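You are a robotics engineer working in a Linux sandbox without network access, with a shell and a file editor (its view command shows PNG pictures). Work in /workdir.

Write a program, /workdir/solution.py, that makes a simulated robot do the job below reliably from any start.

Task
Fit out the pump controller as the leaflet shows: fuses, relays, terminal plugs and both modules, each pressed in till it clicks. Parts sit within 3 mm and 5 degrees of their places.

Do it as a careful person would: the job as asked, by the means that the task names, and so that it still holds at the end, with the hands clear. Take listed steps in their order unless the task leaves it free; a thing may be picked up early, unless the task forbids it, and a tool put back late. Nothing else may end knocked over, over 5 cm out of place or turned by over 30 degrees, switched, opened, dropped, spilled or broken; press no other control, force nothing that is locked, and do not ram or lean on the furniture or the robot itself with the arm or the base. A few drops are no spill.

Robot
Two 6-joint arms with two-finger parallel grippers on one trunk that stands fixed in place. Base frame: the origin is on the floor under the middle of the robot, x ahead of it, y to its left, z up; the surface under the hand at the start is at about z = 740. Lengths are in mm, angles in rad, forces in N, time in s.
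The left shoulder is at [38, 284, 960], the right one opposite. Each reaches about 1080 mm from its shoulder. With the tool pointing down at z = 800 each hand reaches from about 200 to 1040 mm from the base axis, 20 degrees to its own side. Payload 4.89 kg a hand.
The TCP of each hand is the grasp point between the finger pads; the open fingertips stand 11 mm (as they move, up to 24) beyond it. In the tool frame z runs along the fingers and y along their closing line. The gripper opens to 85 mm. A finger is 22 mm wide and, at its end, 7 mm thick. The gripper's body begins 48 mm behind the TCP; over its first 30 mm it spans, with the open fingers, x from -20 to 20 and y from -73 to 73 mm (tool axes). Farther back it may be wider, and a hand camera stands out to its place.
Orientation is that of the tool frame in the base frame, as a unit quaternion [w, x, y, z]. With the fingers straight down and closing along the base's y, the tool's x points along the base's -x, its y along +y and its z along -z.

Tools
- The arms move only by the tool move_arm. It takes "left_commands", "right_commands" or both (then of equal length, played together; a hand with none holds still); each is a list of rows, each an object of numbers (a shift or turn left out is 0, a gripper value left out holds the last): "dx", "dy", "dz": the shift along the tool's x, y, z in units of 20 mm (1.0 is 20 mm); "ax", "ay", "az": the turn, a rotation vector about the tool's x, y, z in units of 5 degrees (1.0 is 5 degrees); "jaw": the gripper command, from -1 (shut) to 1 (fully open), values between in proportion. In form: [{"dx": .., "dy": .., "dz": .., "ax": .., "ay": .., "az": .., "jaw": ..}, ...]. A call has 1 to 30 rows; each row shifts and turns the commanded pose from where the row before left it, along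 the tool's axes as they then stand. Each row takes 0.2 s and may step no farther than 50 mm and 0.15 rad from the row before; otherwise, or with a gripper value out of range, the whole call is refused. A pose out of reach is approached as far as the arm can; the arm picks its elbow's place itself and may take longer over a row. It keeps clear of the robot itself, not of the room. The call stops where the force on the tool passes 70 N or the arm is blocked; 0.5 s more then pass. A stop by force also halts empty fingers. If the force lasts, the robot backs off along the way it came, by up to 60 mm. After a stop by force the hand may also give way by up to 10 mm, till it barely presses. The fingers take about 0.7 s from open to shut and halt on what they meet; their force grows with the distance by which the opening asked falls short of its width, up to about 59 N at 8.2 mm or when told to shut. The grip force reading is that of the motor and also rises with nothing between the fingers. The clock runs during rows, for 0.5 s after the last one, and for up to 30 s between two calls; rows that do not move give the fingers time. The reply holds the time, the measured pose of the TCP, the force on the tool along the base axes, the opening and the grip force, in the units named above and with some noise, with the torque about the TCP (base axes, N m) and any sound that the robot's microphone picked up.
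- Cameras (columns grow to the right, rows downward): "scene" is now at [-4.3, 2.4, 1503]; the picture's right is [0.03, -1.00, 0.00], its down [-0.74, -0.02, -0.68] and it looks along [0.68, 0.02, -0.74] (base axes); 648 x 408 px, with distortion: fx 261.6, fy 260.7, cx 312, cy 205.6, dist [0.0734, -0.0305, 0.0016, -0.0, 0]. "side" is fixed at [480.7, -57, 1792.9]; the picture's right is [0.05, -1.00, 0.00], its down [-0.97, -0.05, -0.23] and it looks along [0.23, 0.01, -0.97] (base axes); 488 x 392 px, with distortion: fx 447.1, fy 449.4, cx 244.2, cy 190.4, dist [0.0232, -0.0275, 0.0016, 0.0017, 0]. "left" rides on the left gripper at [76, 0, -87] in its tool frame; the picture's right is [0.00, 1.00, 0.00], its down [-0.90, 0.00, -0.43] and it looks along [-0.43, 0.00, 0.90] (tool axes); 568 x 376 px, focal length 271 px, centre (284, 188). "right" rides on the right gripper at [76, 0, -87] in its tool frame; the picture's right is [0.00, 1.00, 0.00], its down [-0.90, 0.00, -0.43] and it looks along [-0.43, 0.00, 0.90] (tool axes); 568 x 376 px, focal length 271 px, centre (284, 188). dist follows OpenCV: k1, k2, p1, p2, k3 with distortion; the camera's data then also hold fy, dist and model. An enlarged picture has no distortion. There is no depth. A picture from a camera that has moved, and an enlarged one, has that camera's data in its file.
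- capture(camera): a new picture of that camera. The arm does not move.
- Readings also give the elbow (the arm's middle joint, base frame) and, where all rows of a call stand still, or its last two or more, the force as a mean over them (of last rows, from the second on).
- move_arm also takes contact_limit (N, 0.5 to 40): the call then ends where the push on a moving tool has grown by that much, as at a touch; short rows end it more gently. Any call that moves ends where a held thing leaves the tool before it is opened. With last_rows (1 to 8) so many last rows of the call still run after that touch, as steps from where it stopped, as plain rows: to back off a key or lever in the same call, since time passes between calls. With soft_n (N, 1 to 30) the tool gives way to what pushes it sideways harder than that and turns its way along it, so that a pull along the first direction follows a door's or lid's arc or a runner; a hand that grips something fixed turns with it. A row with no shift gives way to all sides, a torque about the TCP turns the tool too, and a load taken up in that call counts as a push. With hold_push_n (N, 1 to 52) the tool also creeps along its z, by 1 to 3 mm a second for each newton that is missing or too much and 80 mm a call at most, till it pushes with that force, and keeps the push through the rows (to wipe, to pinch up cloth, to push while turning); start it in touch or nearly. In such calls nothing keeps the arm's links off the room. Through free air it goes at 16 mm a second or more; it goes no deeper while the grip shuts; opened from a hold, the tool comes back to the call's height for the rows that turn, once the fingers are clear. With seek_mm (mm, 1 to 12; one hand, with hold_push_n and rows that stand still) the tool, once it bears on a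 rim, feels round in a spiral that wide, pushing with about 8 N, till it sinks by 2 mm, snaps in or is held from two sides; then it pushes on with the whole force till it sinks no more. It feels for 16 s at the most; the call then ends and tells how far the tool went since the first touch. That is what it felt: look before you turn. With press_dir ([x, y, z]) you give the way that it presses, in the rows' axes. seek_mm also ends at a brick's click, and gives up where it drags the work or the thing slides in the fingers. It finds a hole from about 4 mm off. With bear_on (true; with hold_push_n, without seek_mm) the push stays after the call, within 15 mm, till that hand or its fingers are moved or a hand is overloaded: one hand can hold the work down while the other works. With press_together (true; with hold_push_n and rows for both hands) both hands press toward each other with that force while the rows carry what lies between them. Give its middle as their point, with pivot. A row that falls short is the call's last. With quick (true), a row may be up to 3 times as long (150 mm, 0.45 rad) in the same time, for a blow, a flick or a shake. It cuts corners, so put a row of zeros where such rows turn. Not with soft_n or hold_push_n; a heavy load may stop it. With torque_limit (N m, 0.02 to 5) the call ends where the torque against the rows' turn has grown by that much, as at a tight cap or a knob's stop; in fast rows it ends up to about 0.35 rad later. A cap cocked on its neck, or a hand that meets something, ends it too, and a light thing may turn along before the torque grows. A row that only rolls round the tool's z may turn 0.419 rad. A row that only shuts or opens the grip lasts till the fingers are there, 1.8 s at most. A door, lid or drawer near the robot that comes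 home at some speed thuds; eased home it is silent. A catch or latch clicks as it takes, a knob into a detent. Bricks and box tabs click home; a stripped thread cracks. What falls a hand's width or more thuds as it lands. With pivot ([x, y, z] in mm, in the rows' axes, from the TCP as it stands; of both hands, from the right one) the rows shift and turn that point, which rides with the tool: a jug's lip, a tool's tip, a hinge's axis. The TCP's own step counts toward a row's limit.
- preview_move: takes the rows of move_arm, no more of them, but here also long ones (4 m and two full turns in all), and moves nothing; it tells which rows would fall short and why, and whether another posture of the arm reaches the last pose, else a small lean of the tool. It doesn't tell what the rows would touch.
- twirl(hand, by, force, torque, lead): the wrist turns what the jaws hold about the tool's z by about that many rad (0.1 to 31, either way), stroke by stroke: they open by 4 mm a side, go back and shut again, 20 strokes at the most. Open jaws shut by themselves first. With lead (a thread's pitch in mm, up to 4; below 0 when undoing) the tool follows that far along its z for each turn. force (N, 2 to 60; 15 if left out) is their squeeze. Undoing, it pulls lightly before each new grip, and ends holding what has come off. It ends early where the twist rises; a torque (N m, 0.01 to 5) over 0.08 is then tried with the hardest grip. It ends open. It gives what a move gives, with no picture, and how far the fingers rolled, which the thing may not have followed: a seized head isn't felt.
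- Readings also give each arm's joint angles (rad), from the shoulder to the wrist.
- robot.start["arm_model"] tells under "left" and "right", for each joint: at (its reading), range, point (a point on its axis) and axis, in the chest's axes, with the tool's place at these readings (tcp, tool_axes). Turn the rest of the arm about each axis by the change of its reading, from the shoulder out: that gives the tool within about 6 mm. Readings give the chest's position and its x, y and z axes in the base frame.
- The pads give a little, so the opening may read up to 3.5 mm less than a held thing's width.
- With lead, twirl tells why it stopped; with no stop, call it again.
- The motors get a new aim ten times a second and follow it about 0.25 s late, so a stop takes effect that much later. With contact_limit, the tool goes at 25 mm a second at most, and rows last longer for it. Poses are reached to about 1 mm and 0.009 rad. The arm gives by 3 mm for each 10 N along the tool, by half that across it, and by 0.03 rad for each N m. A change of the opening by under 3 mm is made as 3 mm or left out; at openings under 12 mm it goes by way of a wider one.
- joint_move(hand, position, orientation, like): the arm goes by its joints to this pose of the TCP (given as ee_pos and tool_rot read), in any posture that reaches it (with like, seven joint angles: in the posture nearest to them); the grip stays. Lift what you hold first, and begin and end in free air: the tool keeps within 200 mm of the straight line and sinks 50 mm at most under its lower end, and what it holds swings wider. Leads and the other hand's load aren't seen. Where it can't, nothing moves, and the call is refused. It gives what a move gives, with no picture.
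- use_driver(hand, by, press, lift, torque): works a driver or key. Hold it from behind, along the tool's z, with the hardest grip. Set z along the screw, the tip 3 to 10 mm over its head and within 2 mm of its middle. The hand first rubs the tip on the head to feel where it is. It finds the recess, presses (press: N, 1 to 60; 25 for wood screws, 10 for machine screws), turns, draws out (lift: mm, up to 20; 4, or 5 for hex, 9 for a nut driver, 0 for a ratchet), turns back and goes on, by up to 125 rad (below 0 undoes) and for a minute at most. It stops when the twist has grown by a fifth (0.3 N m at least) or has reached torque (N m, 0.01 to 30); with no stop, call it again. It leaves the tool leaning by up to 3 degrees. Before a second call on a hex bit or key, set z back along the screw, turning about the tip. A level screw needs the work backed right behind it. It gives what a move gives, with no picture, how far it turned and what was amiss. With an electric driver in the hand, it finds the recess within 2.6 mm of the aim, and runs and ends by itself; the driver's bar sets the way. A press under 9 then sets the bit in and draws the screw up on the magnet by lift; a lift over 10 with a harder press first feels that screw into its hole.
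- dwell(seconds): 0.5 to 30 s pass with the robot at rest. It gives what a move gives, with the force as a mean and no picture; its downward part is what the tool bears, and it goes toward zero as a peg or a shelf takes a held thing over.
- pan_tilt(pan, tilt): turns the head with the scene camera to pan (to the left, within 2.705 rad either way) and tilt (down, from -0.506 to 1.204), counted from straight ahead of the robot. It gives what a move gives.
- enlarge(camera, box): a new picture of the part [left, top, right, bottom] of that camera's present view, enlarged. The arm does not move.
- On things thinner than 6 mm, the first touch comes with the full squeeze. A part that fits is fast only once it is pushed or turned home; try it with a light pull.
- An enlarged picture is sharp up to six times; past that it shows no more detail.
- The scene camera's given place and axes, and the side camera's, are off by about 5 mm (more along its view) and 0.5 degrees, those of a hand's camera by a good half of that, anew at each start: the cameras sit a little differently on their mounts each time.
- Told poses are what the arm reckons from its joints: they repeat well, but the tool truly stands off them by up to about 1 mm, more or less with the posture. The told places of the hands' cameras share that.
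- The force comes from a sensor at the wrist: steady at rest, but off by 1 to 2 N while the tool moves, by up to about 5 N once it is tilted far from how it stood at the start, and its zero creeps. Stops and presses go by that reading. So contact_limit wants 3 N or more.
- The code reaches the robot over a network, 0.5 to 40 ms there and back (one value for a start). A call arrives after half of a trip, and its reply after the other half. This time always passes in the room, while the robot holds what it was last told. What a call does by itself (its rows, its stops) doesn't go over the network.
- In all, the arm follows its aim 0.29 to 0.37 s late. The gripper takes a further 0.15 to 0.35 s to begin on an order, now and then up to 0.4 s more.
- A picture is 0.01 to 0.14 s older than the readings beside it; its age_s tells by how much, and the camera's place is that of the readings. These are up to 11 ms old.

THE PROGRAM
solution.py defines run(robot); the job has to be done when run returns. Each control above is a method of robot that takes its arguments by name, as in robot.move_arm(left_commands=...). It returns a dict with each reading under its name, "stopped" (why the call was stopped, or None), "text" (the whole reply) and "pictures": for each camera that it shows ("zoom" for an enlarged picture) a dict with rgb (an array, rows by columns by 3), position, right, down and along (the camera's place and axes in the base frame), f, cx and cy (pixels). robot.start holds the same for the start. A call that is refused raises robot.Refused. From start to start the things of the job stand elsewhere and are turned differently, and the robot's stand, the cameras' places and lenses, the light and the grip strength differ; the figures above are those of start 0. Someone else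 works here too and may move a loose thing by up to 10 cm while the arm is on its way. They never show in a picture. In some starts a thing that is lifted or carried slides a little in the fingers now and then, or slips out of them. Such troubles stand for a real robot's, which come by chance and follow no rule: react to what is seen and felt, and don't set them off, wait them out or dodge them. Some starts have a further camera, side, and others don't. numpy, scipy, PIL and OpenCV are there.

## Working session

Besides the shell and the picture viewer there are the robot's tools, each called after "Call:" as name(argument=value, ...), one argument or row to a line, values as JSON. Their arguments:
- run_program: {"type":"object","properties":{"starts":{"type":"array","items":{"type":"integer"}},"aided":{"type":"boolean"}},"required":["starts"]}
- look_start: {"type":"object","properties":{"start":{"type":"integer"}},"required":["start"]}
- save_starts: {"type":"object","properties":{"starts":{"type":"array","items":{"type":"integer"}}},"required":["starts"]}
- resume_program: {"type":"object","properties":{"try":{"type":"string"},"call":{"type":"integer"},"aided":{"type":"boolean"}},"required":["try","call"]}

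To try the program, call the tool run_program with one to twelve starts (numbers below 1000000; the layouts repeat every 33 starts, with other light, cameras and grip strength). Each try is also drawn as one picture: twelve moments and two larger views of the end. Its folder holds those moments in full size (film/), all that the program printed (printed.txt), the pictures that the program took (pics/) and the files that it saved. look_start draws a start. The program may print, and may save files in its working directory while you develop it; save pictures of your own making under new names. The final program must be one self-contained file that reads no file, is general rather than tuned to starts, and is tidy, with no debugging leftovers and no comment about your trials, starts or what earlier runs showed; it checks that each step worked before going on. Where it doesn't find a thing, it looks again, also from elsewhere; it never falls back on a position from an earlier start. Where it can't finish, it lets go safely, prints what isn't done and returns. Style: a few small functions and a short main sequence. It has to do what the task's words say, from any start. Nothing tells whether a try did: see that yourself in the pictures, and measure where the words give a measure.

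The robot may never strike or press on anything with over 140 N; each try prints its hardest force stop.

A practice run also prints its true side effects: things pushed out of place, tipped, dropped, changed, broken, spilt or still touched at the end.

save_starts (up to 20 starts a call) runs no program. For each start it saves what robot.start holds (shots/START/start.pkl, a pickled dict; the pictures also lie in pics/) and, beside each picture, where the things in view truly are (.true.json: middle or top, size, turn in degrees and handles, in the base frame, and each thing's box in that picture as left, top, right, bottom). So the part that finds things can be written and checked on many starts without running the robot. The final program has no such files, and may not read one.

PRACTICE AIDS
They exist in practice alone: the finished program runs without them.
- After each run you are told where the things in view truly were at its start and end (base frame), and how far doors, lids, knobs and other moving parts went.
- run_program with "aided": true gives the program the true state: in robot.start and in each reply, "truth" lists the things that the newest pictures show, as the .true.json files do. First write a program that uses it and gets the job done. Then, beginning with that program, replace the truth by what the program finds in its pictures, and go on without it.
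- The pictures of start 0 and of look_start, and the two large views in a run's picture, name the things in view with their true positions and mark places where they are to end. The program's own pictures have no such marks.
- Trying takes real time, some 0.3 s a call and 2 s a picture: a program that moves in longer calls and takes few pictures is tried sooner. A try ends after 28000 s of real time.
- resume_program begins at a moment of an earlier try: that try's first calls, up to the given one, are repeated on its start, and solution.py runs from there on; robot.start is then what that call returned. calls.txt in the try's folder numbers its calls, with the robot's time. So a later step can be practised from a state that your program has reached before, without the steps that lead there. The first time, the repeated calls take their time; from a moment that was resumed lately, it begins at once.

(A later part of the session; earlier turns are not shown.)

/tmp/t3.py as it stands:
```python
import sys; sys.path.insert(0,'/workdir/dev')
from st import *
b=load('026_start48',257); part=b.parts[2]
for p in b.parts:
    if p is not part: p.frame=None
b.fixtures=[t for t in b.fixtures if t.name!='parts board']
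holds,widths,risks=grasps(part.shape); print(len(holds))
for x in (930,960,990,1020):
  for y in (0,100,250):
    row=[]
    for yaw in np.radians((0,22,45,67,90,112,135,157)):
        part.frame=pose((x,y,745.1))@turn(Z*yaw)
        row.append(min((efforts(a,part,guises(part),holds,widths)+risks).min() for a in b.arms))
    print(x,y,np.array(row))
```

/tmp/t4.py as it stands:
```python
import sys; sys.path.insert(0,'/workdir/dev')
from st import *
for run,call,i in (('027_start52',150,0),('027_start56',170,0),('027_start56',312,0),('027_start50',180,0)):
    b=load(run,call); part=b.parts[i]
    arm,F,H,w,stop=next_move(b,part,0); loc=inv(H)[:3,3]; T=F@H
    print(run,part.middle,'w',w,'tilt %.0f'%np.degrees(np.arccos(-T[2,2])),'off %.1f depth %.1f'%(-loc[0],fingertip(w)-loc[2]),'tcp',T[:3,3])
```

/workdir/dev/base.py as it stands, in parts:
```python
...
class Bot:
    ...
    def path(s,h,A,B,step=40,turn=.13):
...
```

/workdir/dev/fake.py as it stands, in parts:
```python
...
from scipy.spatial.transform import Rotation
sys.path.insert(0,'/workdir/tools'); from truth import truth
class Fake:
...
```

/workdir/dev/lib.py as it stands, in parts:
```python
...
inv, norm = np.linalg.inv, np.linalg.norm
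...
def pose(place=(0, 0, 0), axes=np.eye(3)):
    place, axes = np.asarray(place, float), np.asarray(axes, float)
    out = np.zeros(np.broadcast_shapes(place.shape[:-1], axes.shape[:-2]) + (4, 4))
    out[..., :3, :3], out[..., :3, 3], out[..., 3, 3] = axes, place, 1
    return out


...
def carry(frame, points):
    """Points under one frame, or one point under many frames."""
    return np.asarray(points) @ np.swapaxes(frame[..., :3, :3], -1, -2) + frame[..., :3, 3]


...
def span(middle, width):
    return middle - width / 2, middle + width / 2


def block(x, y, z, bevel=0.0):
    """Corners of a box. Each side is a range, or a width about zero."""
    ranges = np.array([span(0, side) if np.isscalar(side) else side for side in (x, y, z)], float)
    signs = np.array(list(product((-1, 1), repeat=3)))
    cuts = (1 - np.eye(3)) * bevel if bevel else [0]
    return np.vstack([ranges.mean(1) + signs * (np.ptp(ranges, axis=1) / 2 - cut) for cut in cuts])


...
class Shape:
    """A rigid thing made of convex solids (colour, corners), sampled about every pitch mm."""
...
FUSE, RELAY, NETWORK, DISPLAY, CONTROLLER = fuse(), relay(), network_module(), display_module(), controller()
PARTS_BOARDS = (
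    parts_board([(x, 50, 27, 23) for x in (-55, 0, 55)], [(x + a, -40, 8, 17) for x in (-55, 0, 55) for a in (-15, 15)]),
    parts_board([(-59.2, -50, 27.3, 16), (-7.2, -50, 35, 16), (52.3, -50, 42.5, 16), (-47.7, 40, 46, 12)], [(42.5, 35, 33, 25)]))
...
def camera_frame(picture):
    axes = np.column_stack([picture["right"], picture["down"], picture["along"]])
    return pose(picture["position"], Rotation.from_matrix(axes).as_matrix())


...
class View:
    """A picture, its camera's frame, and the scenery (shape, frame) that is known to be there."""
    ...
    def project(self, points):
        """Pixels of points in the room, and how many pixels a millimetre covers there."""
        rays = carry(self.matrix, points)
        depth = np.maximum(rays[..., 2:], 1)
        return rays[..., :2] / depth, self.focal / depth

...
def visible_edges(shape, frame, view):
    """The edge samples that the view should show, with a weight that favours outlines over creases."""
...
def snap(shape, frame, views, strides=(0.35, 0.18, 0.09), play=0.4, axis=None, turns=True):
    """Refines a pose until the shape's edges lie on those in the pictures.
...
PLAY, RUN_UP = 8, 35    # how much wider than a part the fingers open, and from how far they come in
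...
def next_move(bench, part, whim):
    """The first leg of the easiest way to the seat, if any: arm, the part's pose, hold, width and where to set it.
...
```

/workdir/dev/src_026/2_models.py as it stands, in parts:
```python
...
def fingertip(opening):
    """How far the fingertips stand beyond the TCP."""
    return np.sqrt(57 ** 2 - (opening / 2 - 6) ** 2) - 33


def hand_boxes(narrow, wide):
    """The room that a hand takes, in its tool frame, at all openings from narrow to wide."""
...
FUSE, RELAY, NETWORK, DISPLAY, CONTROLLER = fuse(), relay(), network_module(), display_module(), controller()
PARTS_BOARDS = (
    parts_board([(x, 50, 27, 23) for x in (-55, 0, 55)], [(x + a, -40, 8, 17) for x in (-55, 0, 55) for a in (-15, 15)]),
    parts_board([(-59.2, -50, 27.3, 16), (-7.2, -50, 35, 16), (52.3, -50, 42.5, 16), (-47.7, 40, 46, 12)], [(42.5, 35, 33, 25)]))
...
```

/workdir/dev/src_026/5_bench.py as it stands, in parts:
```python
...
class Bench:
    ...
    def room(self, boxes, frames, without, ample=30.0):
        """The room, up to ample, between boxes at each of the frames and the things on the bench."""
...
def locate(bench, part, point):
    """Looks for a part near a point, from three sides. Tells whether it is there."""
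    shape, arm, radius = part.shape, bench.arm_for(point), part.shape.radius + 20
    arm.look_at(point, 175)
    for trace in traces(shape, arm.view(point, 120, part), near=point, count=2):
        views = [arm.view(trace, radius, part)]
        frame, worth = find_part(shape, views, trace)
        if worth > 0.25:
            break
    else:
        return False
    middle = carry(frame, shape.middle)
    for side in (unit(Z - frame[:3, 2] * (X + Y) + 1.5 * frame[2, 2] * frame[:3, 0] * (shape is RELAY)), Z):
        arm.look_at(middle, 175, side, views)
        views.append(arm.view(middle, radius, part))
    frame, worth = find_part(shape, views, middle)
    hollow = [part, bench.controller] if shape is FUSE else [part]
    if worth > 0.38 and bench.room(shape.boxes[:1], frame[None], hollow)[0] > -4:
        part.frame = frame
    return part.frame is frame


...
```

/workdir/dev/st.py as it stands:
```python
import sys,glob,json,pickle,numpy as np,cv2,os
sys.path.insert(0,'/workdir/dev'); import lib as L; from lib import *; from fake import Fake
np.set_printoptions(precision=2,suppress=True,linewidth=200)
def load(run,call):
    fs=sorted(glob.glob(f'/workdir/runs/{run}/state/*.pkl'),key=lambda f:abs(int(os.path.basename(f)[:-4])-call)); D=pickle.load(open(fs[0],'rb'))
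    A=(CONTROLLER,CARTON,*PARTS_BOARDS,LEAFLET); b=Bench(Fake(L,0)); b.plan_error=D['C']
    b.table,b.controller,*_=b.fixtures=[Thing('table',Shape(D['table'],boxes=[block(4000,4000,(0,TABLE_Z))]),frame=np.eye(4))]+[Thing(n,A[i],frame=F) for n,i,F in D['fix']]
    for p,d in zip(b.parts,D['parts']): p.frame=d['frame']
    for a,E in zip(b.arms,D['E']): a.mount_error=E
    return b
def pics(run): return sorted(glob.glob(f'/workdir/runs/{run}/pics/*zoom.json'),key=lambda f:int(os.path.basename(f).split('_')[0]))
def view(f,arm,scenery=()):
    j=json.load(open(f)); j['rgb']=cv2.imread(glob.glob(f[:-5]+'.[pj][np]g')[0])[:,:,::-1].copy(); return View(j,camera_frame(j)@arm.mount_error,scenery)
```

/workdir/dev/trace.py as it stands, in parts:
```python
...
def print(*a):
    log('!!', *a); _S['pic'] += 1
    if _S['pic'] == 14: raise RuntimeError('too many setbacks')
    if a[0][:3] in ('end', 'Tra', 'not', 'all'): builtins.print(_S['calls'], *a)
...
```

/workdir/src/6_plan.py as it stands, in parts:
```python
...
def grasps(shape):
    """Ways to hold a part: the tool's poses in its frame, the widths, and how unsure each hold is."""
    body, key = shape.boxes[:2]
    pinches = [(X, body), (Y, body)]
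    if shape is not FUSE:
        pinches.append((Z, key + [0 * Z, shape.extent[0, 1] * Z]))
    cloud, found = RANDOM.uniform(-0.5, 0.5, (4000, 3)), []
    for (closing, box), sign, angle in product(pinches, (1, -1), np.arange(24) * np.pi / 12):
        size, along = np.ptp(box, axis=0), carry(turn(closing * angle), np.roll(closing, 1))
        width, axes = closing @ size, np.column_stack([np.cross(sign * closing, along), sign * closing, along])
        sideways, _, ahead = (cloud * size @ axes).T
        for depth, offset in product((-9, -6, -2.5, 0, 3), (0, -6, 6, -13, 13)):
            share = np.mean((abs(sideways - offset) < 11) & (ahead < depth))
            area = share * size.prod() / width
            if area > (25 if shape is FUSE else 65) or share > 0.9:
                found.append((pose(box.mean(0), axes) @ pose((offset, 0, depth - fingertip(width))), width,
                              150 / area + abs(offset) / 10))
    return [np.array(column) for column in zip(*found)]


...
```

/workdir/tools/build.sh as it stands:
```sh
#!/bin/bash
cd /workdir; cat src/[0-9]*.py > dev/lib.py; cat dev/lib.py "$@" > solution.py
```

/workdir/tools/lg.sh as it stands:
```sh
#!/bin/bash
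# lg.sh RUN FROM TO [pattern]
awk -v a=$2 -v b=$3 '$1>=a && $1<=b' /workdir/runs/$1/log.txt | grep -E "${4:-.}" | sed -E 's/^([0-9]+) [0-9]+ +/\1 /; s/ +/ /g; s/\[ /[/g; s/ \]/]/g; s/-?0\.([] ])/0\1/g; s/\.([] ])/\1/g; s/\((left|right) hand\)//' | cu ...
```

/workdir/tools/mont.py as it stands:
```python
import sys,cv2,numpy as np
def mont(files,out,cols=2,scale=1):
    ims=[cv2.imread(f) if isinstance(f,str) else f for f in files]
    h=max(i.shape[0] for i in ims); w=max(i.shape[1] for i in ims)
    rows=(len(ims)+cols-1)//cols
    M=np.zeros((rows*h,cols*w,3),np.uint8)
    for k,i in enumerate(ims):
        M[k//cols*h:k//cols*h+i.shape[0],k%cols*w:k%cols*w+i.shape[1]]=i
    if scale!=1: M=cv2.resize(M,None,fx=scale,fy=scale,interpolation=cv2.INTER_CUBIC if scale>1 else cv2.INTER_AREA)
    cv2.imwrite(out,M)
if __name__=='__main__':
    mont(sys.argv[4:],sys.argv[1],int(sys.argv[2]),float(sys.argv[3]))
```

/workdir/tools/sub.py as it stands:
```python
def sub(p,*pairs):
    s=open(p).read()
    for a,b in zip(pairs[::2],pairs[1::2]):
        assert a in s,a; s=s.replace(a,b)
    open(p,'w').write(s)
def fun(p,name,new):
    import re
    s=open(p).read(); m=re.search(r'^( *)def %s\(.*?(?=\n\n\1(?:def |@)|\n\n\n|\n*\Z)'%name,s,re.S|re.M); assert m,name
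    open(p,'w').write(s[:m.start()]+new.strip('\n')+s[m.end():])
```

```bash
cd /workdir && python3 - <<'E'
import sys; sys.path.insert(0,'/workdir/tools')
from sub import *
sub('/workdir/src/6_plan.py',"""            if area > (25 if shape is FUSE else 65) or share > 0.9:
""","""            past_axis = (axes[2] @ (offset, 0, depth)) * np.sign(along[2]) + 11 * abs(axes[2, 0])
            if area > 65 or share > 0.9 or shape is FUSE and area > 30 and past_axis > 3.2:
""")
E
tools/build.sh dev/trace.py; python3 /tmp/t3.py; python3 /tmp/t4.py; tools/lg.sh 027_start49 0 1200 'FIND|!!|PLAN|FIT|find_part 3' 120 | head -70; tools/lg.sh 027_start49 100 200 'FIND fuse|find_part' 120 | tail -42
```

```text
792
930 0 [4.37 4.37 4.37 4.8  5.35 4.8  4.37 4.37]
930 100 [4.37 4.37 4.37 4.46 4.37 4.37 4.37 4.37]
930 250 [2.11 2.11 2.11 2.11 2.11 2.11 2.11 2.11]
960 0 [5.35 5.35 5.35 5.35  inf 5.35 5.35 5.35]
960 100 [4.37 4.37 5.35 5.35 5.46 4.37 4.37 4.37]
960 250 [2.68 2.68 2.68 3.75 3.75 2.68 2.68 2.68]
990 0 [5.35 5.35 5.35 6.15  inf 6.15 5.35 5.35]
990 100 [4.8  5.35 6.15 5.89 6.49 5.35 5.35 4.8 ]
990 250 [4.37 4.37 4.37 5.35 5.35 4.37 4.37 4.37]
1020 0 [6.15 6.15 6.15  inf  inf  inf 6.15 6.15]
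1020 100 [5.35 6.15  inf  inf  inf 6.15 5.35 5.35]
1020 250 [4.37 4.8  5.35 5.89 5.6  5.35 4.8  4.8 ]
027_start52 [930.32 361.74 744.79] w 10.0 tilt 0 off 0.0 depth 3.0 tcp [930.31 361.77 765.78]
027_start56 [735.87 261.05 745.38] w 10.0 tilt 0 off 0.0 depth 3.0 tcp [735.88 261.01 766.37]
027_start56 [540.22 164.97 745.15] w 10.0 tilt 0 off 0.0 depth 3.0 tcp [540.16 165.08 766.14]
59 FIND display module
67 find_part 3 0.80 [810.9 -211 752.4] up [0 -0.1 1]
67 FIND network module
74 find_part 3 0.84 [710 -413.3 753.5] up [0 0.9 0.3]
74 FIND relay
82 find_part 3 0.75 [803.1 200.2 761.6] up [0 1 0]
82 FIND relay
89 find_part 3 0.77 [662.3 197.4 751.6] up [0 1 0]
89 FIND relay
97 find_part 3 0.25 [690.7 -464.6 739.1] up [0.2 0 1]
105 find_part 3 0.76 [828.4 300.8 764] up [0 1 -0.1]
105 FIND blue plug
113 find_part 3 0.60 [615.2 -256.3 758.9] up [0 1 0]
113 FIND orange plug
120 find_part 3 0.70 [688.6 -467.4 749.1] up [0 1 0]
120 FIND green plug
127 find_part 3 0.69 [706.5 -222.9 758.9] up [0 1 0]
127 FIND fuse
135 find_part 3 0.74 [873.2 286.8 745.4] up [0 -0.2 -1]
135 FIND fuse
142 find_part 3 0.74 [873 286.7 745.5] up [0 -1 -0.3]
149 find_part 3 0.69 [754.9 264.2 755.3] up [0 1 -0.3]
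149 FIND fuse
156 find_part 3 0.25 [873.2 286.8 744.8] up [0 1 0]
163 find_part 3 0.70 [754.8 263.9 755.2] up [0 0.1 1]
170 find_part 3 0.75 [720.1 270 762.5] up [0 1 0.3]
205 find_part 3 0.74 [720.2 270 762.5] up [0 -1 -0.3]
212 find_part 3 0.69 [873.2 286.6 745.3] up [0 1 0.1]
219 find_part 3 0.73 [720.3 270.1 762.6] up [0 0.9 -0.5]
241 find_part 3 0.18 [764.2 -66.8 806.9] up [-0.3 0 0.9]
255 find_part 3 0.22 [537.3 -148.6 794.4] up [0.2 -1 0.2]
262 find_part 3 0.20 [548.9 -67.7 731.7] up [-1 0 -0.1]
271 find_part 3 0.30 [567.8 -98.3 773.8] up [0 -0.6 -0.8]
278 find_part 3 0.27 [567.1 -92.1 747.6] up [0.1 0.9 0.5]
288 find_part 3 0.27 [658.6 -73.2 788.6] up [-0.8 0.5 0.2]
295 find_part 3 0.71 [873 286.7 745.6] up [0 -1 0]
309 find_part 3 0.33 [609.9 -94.1 806] up [0 -0.4 -0.9]
316 find_part 3 0.41 [975.8 -305.7 813.3] up [0.1 -0.4 -0.9]
325 find_part 3 0.22 [771.9 -48.8 754.9] up [0.9 0.2 -0.3]
338 find_part 3 0.24 [1004.9 28.3 788.6] up [0.2 -0.9 -0.4]
345 find_part 3 0.37 [1000.2 -45.7 786.3] up [-0.1 -1 0]
362 find_part 3 0.73 [719.9 270.1 762.6] up [0 0 -1]
362 PLAN fuse left w 0 [873.2 286.8 745.4] 0 > 0 DRAG
381 PLAN fuse left w 10 [880.5 282.9 745.7] 17 > 0 seat cpu 106
391 !! fuse: the fingers did not get hold of it
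394 FIND fuse
401 find_part 3 0.73 [877.4 280.5 745.6] up [0 -0.1 1]
401 PLAN fuse left w 10 [877.4 280.5 745.6] 17 > 0 seat cpu 109
409 !! fuse: the fingers did not get hold of it
412 FIND fuse
419 find_part 3 0.71 [876.2 279 745.7] up [0 1 0]
419 PLAN fuse left w 10 [876.2 279 745.7] 17 > 0 seat cpu 113
428 !! fuse: the fingers did not get hold of it
431 FIND fuse
438 find_part 3 0.74 [874.3 277.8 745.7] up [0 1 -0.2]
438 PLAN fuse left w 0 [874.3 277.8 745.7] 0 > 0 DRAG
457 FIND fuse
464 find_part 3 0.73 [886.9 268.7 744.9] up [0 1 -0.1]
464 PLAN fuse left w 38 [886.9 268.7 744.9] 0 > 0 seat cpu 121
511 FIT fuse True [0 0.1 0.1 0 0.1 0.1]
511 PLAN fuse left w 38 [754.9 264.2 755.3] 0 > 0 seat cpu 124
557 FIT fuse True [0 0 0.7 0 0.1 0]
557 PLAN fuse left w 10 [719.9 270.1 762.6] 0 > 0 seat cpu 127
568 !! fuse: the fingers did not get hold of it
571 FIND fuse
578 find_part 3 0.76 [721 269.5 762.8] up [0 1 0.2]
606 find_part 3 0.74 [721 269.8 762.6] up [0 0.8 -0.6]
615 find_part 3 0.68 [763.4 -19.9 767.9] up [0 0.1 1]
623 find_part 3 0.76 [763.5 -20 768.4] up [0 1 -0.2]
633 find_part 3 0.21 [566.8 -109.6 771.8] up [-0.6 0.8 0.2]
101 find_part 1 0.77 [828.8 300.7 764.4] up [0 -1 -0.1]
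105 find_part 3 0.76 [828.4 300.8 764] up [0 1 -0.1]
109 find_part 1 0.65 [614.8 -256.5 758.6] up [0 1 -0.1]
113 find_part 3 0.60 [615.2 -256.3 758.9] up [0 1 0]
116 find_part 1 0.74 [688.6 -467.1 750] up [0 1 0]
120 find_part 3 0.70 [688.6 -467.4 749.1] up [0 1 0]
123 find_part 1 0.70 [706.4 -222.2 758.9] up [-0.1 1 -0.1]
127 find_part 3 0.69 [706.5 -222.9 758.9] up [0 1 0]
127 FIND fuse
131 find_part 1 0.75 [873.2 286.5 746.1] up [0 0.7 -0.7]
135 find_part 3 0.74 [873.2 286.8 745.4] up [0 -0.2 -1]
135 FIND fuse
138 find_part 1 0.72 [873.1 286.6 745.9] up [0.1 -0.6 0.8]
142 find_part 3 0.74 [873 286.7 745.5] up [0 -1 -0.3]
145 find_part 1 0.66 [754.7 264 754.5] up [0 -0.3 1]
149 find_part 3 0.69 [754.9 264.2 755.3] up [0 1 -0.3]
149 FIND fuse
152 find_part 1 0.42 [873.1 286.5 743.5] up [0 0.9 -0.5]
156 find_part 3 0.25 [873.2 286.8 744.8] up [0 1 0]
159 find_part 1 0.66 [754.9 263.8 756.1] up [0 -0.9 0.4]
163 find_part 3 0.70 [754.8 263.9 755.2] up [0 0.1 1]
166 find_part 1 0.73 [720.2 269.9 763.2] up [0 0.1 -1]
170 find_part 3 0.75 [720.1 270 762.5] up [0 1 0.3]
200 find_part 1 0.09 [754.7 264.1 752.4] up [0 0.8 -0.7]Traceback (most recent call last):
  File "/tmp/t4.py", line 5, in <module>
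    arm,F,H,w,stop=next_move(b,part,0); loc=inv(H)[:3,3]; T=F@H
    ^^^^^^^^^^^^^^
TypeError: cannot unpack non-iterable NoneType object
```

```bash
cd /workdir; cat tools/pic.sh; ls runs/027_start49/dbg | awk -F_ '$1>=166 && $1<=170 || $1>=557 && $1<=578'; tools/pic.sh 3 1 027_start49 560 578 'find|glance'; tools/lg.sh 027_start49 1100 1700 'FIND|!!|PLAN|FIT|inspect' 120 | head -50
```

```text
#!/bin/bash
# pic.sh cols scale  RUN from to pattern [RUN from to pattern ...] -> /tmp/m.png
cd /workdir; c=$1; s=$2; shift 2; F=""
while [ $# -ge 4 ]; do F="$F $(ls runs/$1/dbg/* | awk -F/ -v a=$2 -v b=$3 '{n=substr($NF,1,4)+0} n>=a && n<=b' | grep -E "$4")"; shift 4; done
python3 tools/mont.py /tmp/m.png $c $s $F
0166_find0.jpg
0170_find0.jpg
0170_find1.jpg
0170_find2.jpg
0557_insp0.jpg
0557_insp1.jpg
0557_seat0.jpg
0561_glance0.jpg
0571_seat0.jpg
0574_find0.jpg
0578_find0.jpg
0578_find1.jpg
0578_find2.jpg
1128 PLAN fuse left w 10 [537 -55.9 763.9] -16 > 60 seat cpu 230
1132 !! fuse: it has moved
1134 FIND fuse
1170 PLAN fuse left w 10 [720.9 269.5 762.6] 0 > 0 seat cpu 236
1177 !! fuse: the fingers did not get hold of it
1180 FIND fuse
1381 !! fuse: it is nowhere to be seen
1383 FIND fuse
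1390 PLAN fuse left w 10 [721.2 270.1 762.6] 0 > 0 seat cpu 275
1397 !! fuse: the fingers did not get hold of it
1400 FIND fuse
1435 PLAN fuse left w 10 [721.5 269.8 762.8] 0 > 0 seat cpu 281
1442 !! fuse: the fingers did not get hold of it
1445 FIND fuse
1535 PLAN fuse left w 10 [594.3 -91.3 779.1] 0 > 30 [490.5 175 759] cpu 298
1539 !! fuse: it has moved
1541 FIND fuse
1689 !! Tra "ax", "ay", "az"), row)) for row in numbers] + [{"dx": 0}], **options)
1689 !! end sb=12 t=2701 cpu=326 mem=361
```

View /tmp/m.png

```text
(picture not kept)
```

```bash
cd /workdir && cat > /tmp/t6.py <<'E'
import sys; sys.path.insert(0,'/workdir/dev')
from st import *
run='027_start49'; b=load(run,557); board=[t for t in b.fixtures if t.shape is PARTS_BOARDS[0]][0]
print(inv(board.frame)@b.parts[2].frame)
P=pics(run); print(len(P))
fuse=b.parts[2].middle; V=[]
for f in P:
    j=json.load(open(f))
    if 'position' not in j or j['position'][2]>1200: continue
    d=fuse-np.array(j['position'])
    j['rgb']=np.zeros((376,568,3),np.uint8); v=View(j,camera_frame(j)); p,s=v.project(fuse)
    if norm(p-(284,188))<60 and s[0]>4: V.append(f)
print(len(V))
def cr(x,L=6,W=16.4,t=2.5,h=17,H=22): return [("white",block(span(x,L),span(-40,W),(10,h)))]+[("white",block(span(x,L),span(-40+s*(W-t)/2,t),(h,H))) for s in (-1,1)]
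S=Shape(sum([cr(x+a) for x in (-55,0,55) for a in (-15,15)],[]),1.5)
ims=[]
for f in V[:6]:
    v=view(f,b.arms[0],[(FUSE,b.parts[2].frame)]); F,sup,_=snap(S,board.frame,[v],(0.3,0.15),0.01,Z); print(sup,(F-board.frame)[:3,3])
    im=v.rgb[:,:,::-1].copy()
    for q in v.project(carry(F,visible_edges(S,F,v)[0]))[0]: cv2.circle(im,tuple(int(a) for a in q*16),10,(255,0,255),-1,cv2.LINE_AA,4)
    ims.append(im)
cv2.imwrite('/tmp/m.png',np.hstack(ims[:3]))
E
python3 /tmp/t6.py
```

```text
[[  0.99  -0.11  -0.   -39.26]
 [ -0.11  -0.99  -0.   -40.86]
 [ -0.     0.    -1.    22.62]
 [  0.     0.     0.     1.  ]]
900
67
0.6379459060933762 [-0.  -0.2  0. ]
0.5007539851154497 [-0.31 -0.93  0.  ]
0.5000297538002519 [-0.5  -0.71  0.  ]
0.6539723928556779 [-0.46 -0.53  0.  ]
0.5907430832017141 [-1.44 -0.78 -0.  ]
0.5037334094046301 [-0.37  0.1   0.  ]
```

View /tmp/m.png

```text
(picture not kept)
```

```bash
cd /workdir && python3 - <<'E'
import sys; sys.path.insert(0,'/workdir/tools')
from sub import *
sub('/workdir/src/2_models.py',"(x + a, -40, 8, 17)","(x + a, -40, 6.5, 17)")
sub('/workdir/src/5_bench.py',"""    hollow = [part, bench.controller] if shape is FUSE else [part]
    if worth > 0.38 and bench.room(shape.boxes[:1], frame[None], hollow)[0] > -4:
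""","""    holders = [thing for thing in bench.fixtures if thing.shape in PARTS_BOARDS or (thing.shape, shape) == (CONTROLLER, FUSE)]
    if worth > 0.38 and bench.room(shape.boxes[:1], frame[None], [part, *holders] if worth > 0.55 else [part])[0] > -4:
""")
E
tools/build.sh dev/trace.py; cat > /tmp/t7.py <<'E'
import sys; sys.path.insert(0,'/workdir/dev')
from st import *
import time
run='027_start49'; b=load(run,557); board=[t for t in b.fixtures if t.shape is PARTS_BOARDS[0]][0]; part=b.parts[2]; F0=part.frame
def show(tag):
    t=time.time(); m=next_move(b,part,0)
    if m is None: return print(tag,'NONE')
    arm,F,H,w,stop=m; loc=inv(H)[:3,3]; T=F@H
    print(tag,'w',w,'tilt %.0f'%np.degrees(np.arccos(-T[2,2])),'off %.0f depth %.1f'%(-loc[0],fingertip(w)-loc[2]),'seat' if stop is None else 'table','room',arm.room(T[None],hand_boxes(w,w+PLAY),part),'%.1fs'%(time.time()-t))
for dz in (0,-0.6,-1): part.frame=pose(dz*Z)@F0; show('dz %.1f'%dz)
for x in range(-58,-20,3): part.frame=board.frame@pose((x,-40,22.3)); show('x %d'%x)
E
python3 /tmp/t7.py
```

```text
dz 0.0 w 10.0 tilt 30 off -0 depth -2.5 seat room [1.34] 1.8s
dz -0.6 w 10.0 tilt 30 off -6 depth -6.0 seat room [3.49] 1.6s
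dz -1.0 w 10.0 tilt 30 off -6 depth -6.0 seat room [3.14] 1.7s
x -58 w 10.0 tilt 15 off 6 depth 3.0 seat room [1.1] 0.3s
x -55 w 10.0 tilt 30 off 6 depth 3.0 seat room [3.13] 0.3s
x -52 w 10.0 tilt 15 off 6 depth 3.0 seat room [1.1] 0.3s
x -49 w 10.0 tilt 15 off 6 depth 3.0 seat room [0.63] 0.3s
x -46 w 10.0 tilt 45 off 6 depth 0.0 seat room [2.15] 1.6s
x -43 w 10.0 tilt 30 off -0 depth -2.5 seat room [2.63] 1.7s
x -40 w 10.0 tilt 30 off -6 depth -6.0 seat room [4.63] 1.5s
x -37 w 10.0 tilt 30 off -0 depth -2.5 seat room [2.63] 1.7s
x -34 w 10.0 tilt 45 off 6 depth 0.0 seat room [2.15] 1.7s
x -31 w 10.0 tilt 15 off 6 depth 3.0 seat room [0.58] 0.3s
x -28 w 10.0 tilt 30 off 6 depth 3.0 seat room [2.13] 0.3s
x -25 w 10.0 tilt 30 off 6 depth 3.0 seat room [1.] 0.3s
x -22 w 10.0 tilt 45 off 6 depth 0.0 seat room [2.85] 1.7s
```

```bash
cd /workdir && python3 - <<'E'
import sys; sys.path.insert(0,'/workdir/tools')
from sub import *
sub('/workdir/dev/trace.py',"if _S['pic'] == 14: raise","if _S['pic'] == 14 and a[0][:3] not in ('end', 'Tra', 'not', 'all'): raise")
E
tools/build.sh dev/trace.py && python3 -m py_compile solution.py; tools/lg.sh 027_start53 630 740 'PLAN|!!|glance|inspect|find_part 3' 150
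```

```text
644 inspect 0.63 [0.4 1.1 1.8 0.2 0 -0.2] off [206 15 120]
644 PLAN orange plug left w 30 [555.9 1.2 749.6] 45 > -45 [555.5 0 748.5] cpu 123
648 glance 0.04 [0.5 0.6 0.3] 0.09 [-9.1 -10.4 6.7 13.3 17 -2.6] NONE
648 !! orange plug: it has moved
657 find_part 3 0.68 [486.1 1.9 749] up [0 1 0]
657 PLAN orange plug left w 30 [486.1 1.9 749] -30 > 60 [555.5 0 748.5] cpu 129
661 glance 0.75 [0.3 0.4 0.2] 0.75 [0.4 0.4 0.1 -0.2 -0.2 0.1] 
679 inspect 0.74 [0.4 -0.2 0.6 0.2 0 0] off [209 15.3 90.5]
679 PLAN orange plug right w 16 [556.2 -0.1 753.8] 0 > 0 seat cpu 131
683 glance 0.68 [0.3 -0.3 0.2] 0.70 [0.9 -0.4 -0.8 0.2 0.7 -0.2] 
723 inspect 0.71 [-0.5 0 0.7 0.4 0.8 -0.3] off [0.8 1.4 1]
723 PLAN blue plug right w 38 [887 -257.5 749] -31 > 60 [555.5 0 748.5] cpu 137
727 glance 0.43 [0.3 -0.2 0.1] 0.61 [20.9 -1.5 -10 -11.8 -19 -3.9] MOVED
727 !! blue plug: it has moved
736 find_part 3 0.52 [886.8 -258.1 748.8] up [0 1 0]
736 PLAN blue plug right w 38 [886.8 -258.1 748.8] -30 > 60 [555.5 0 748.5] cpu 145
739 glance 0.50 [0 0.5 0] 0.51 [-0.2 0.5 0.2 0.6 -0.4 0.3] 
```

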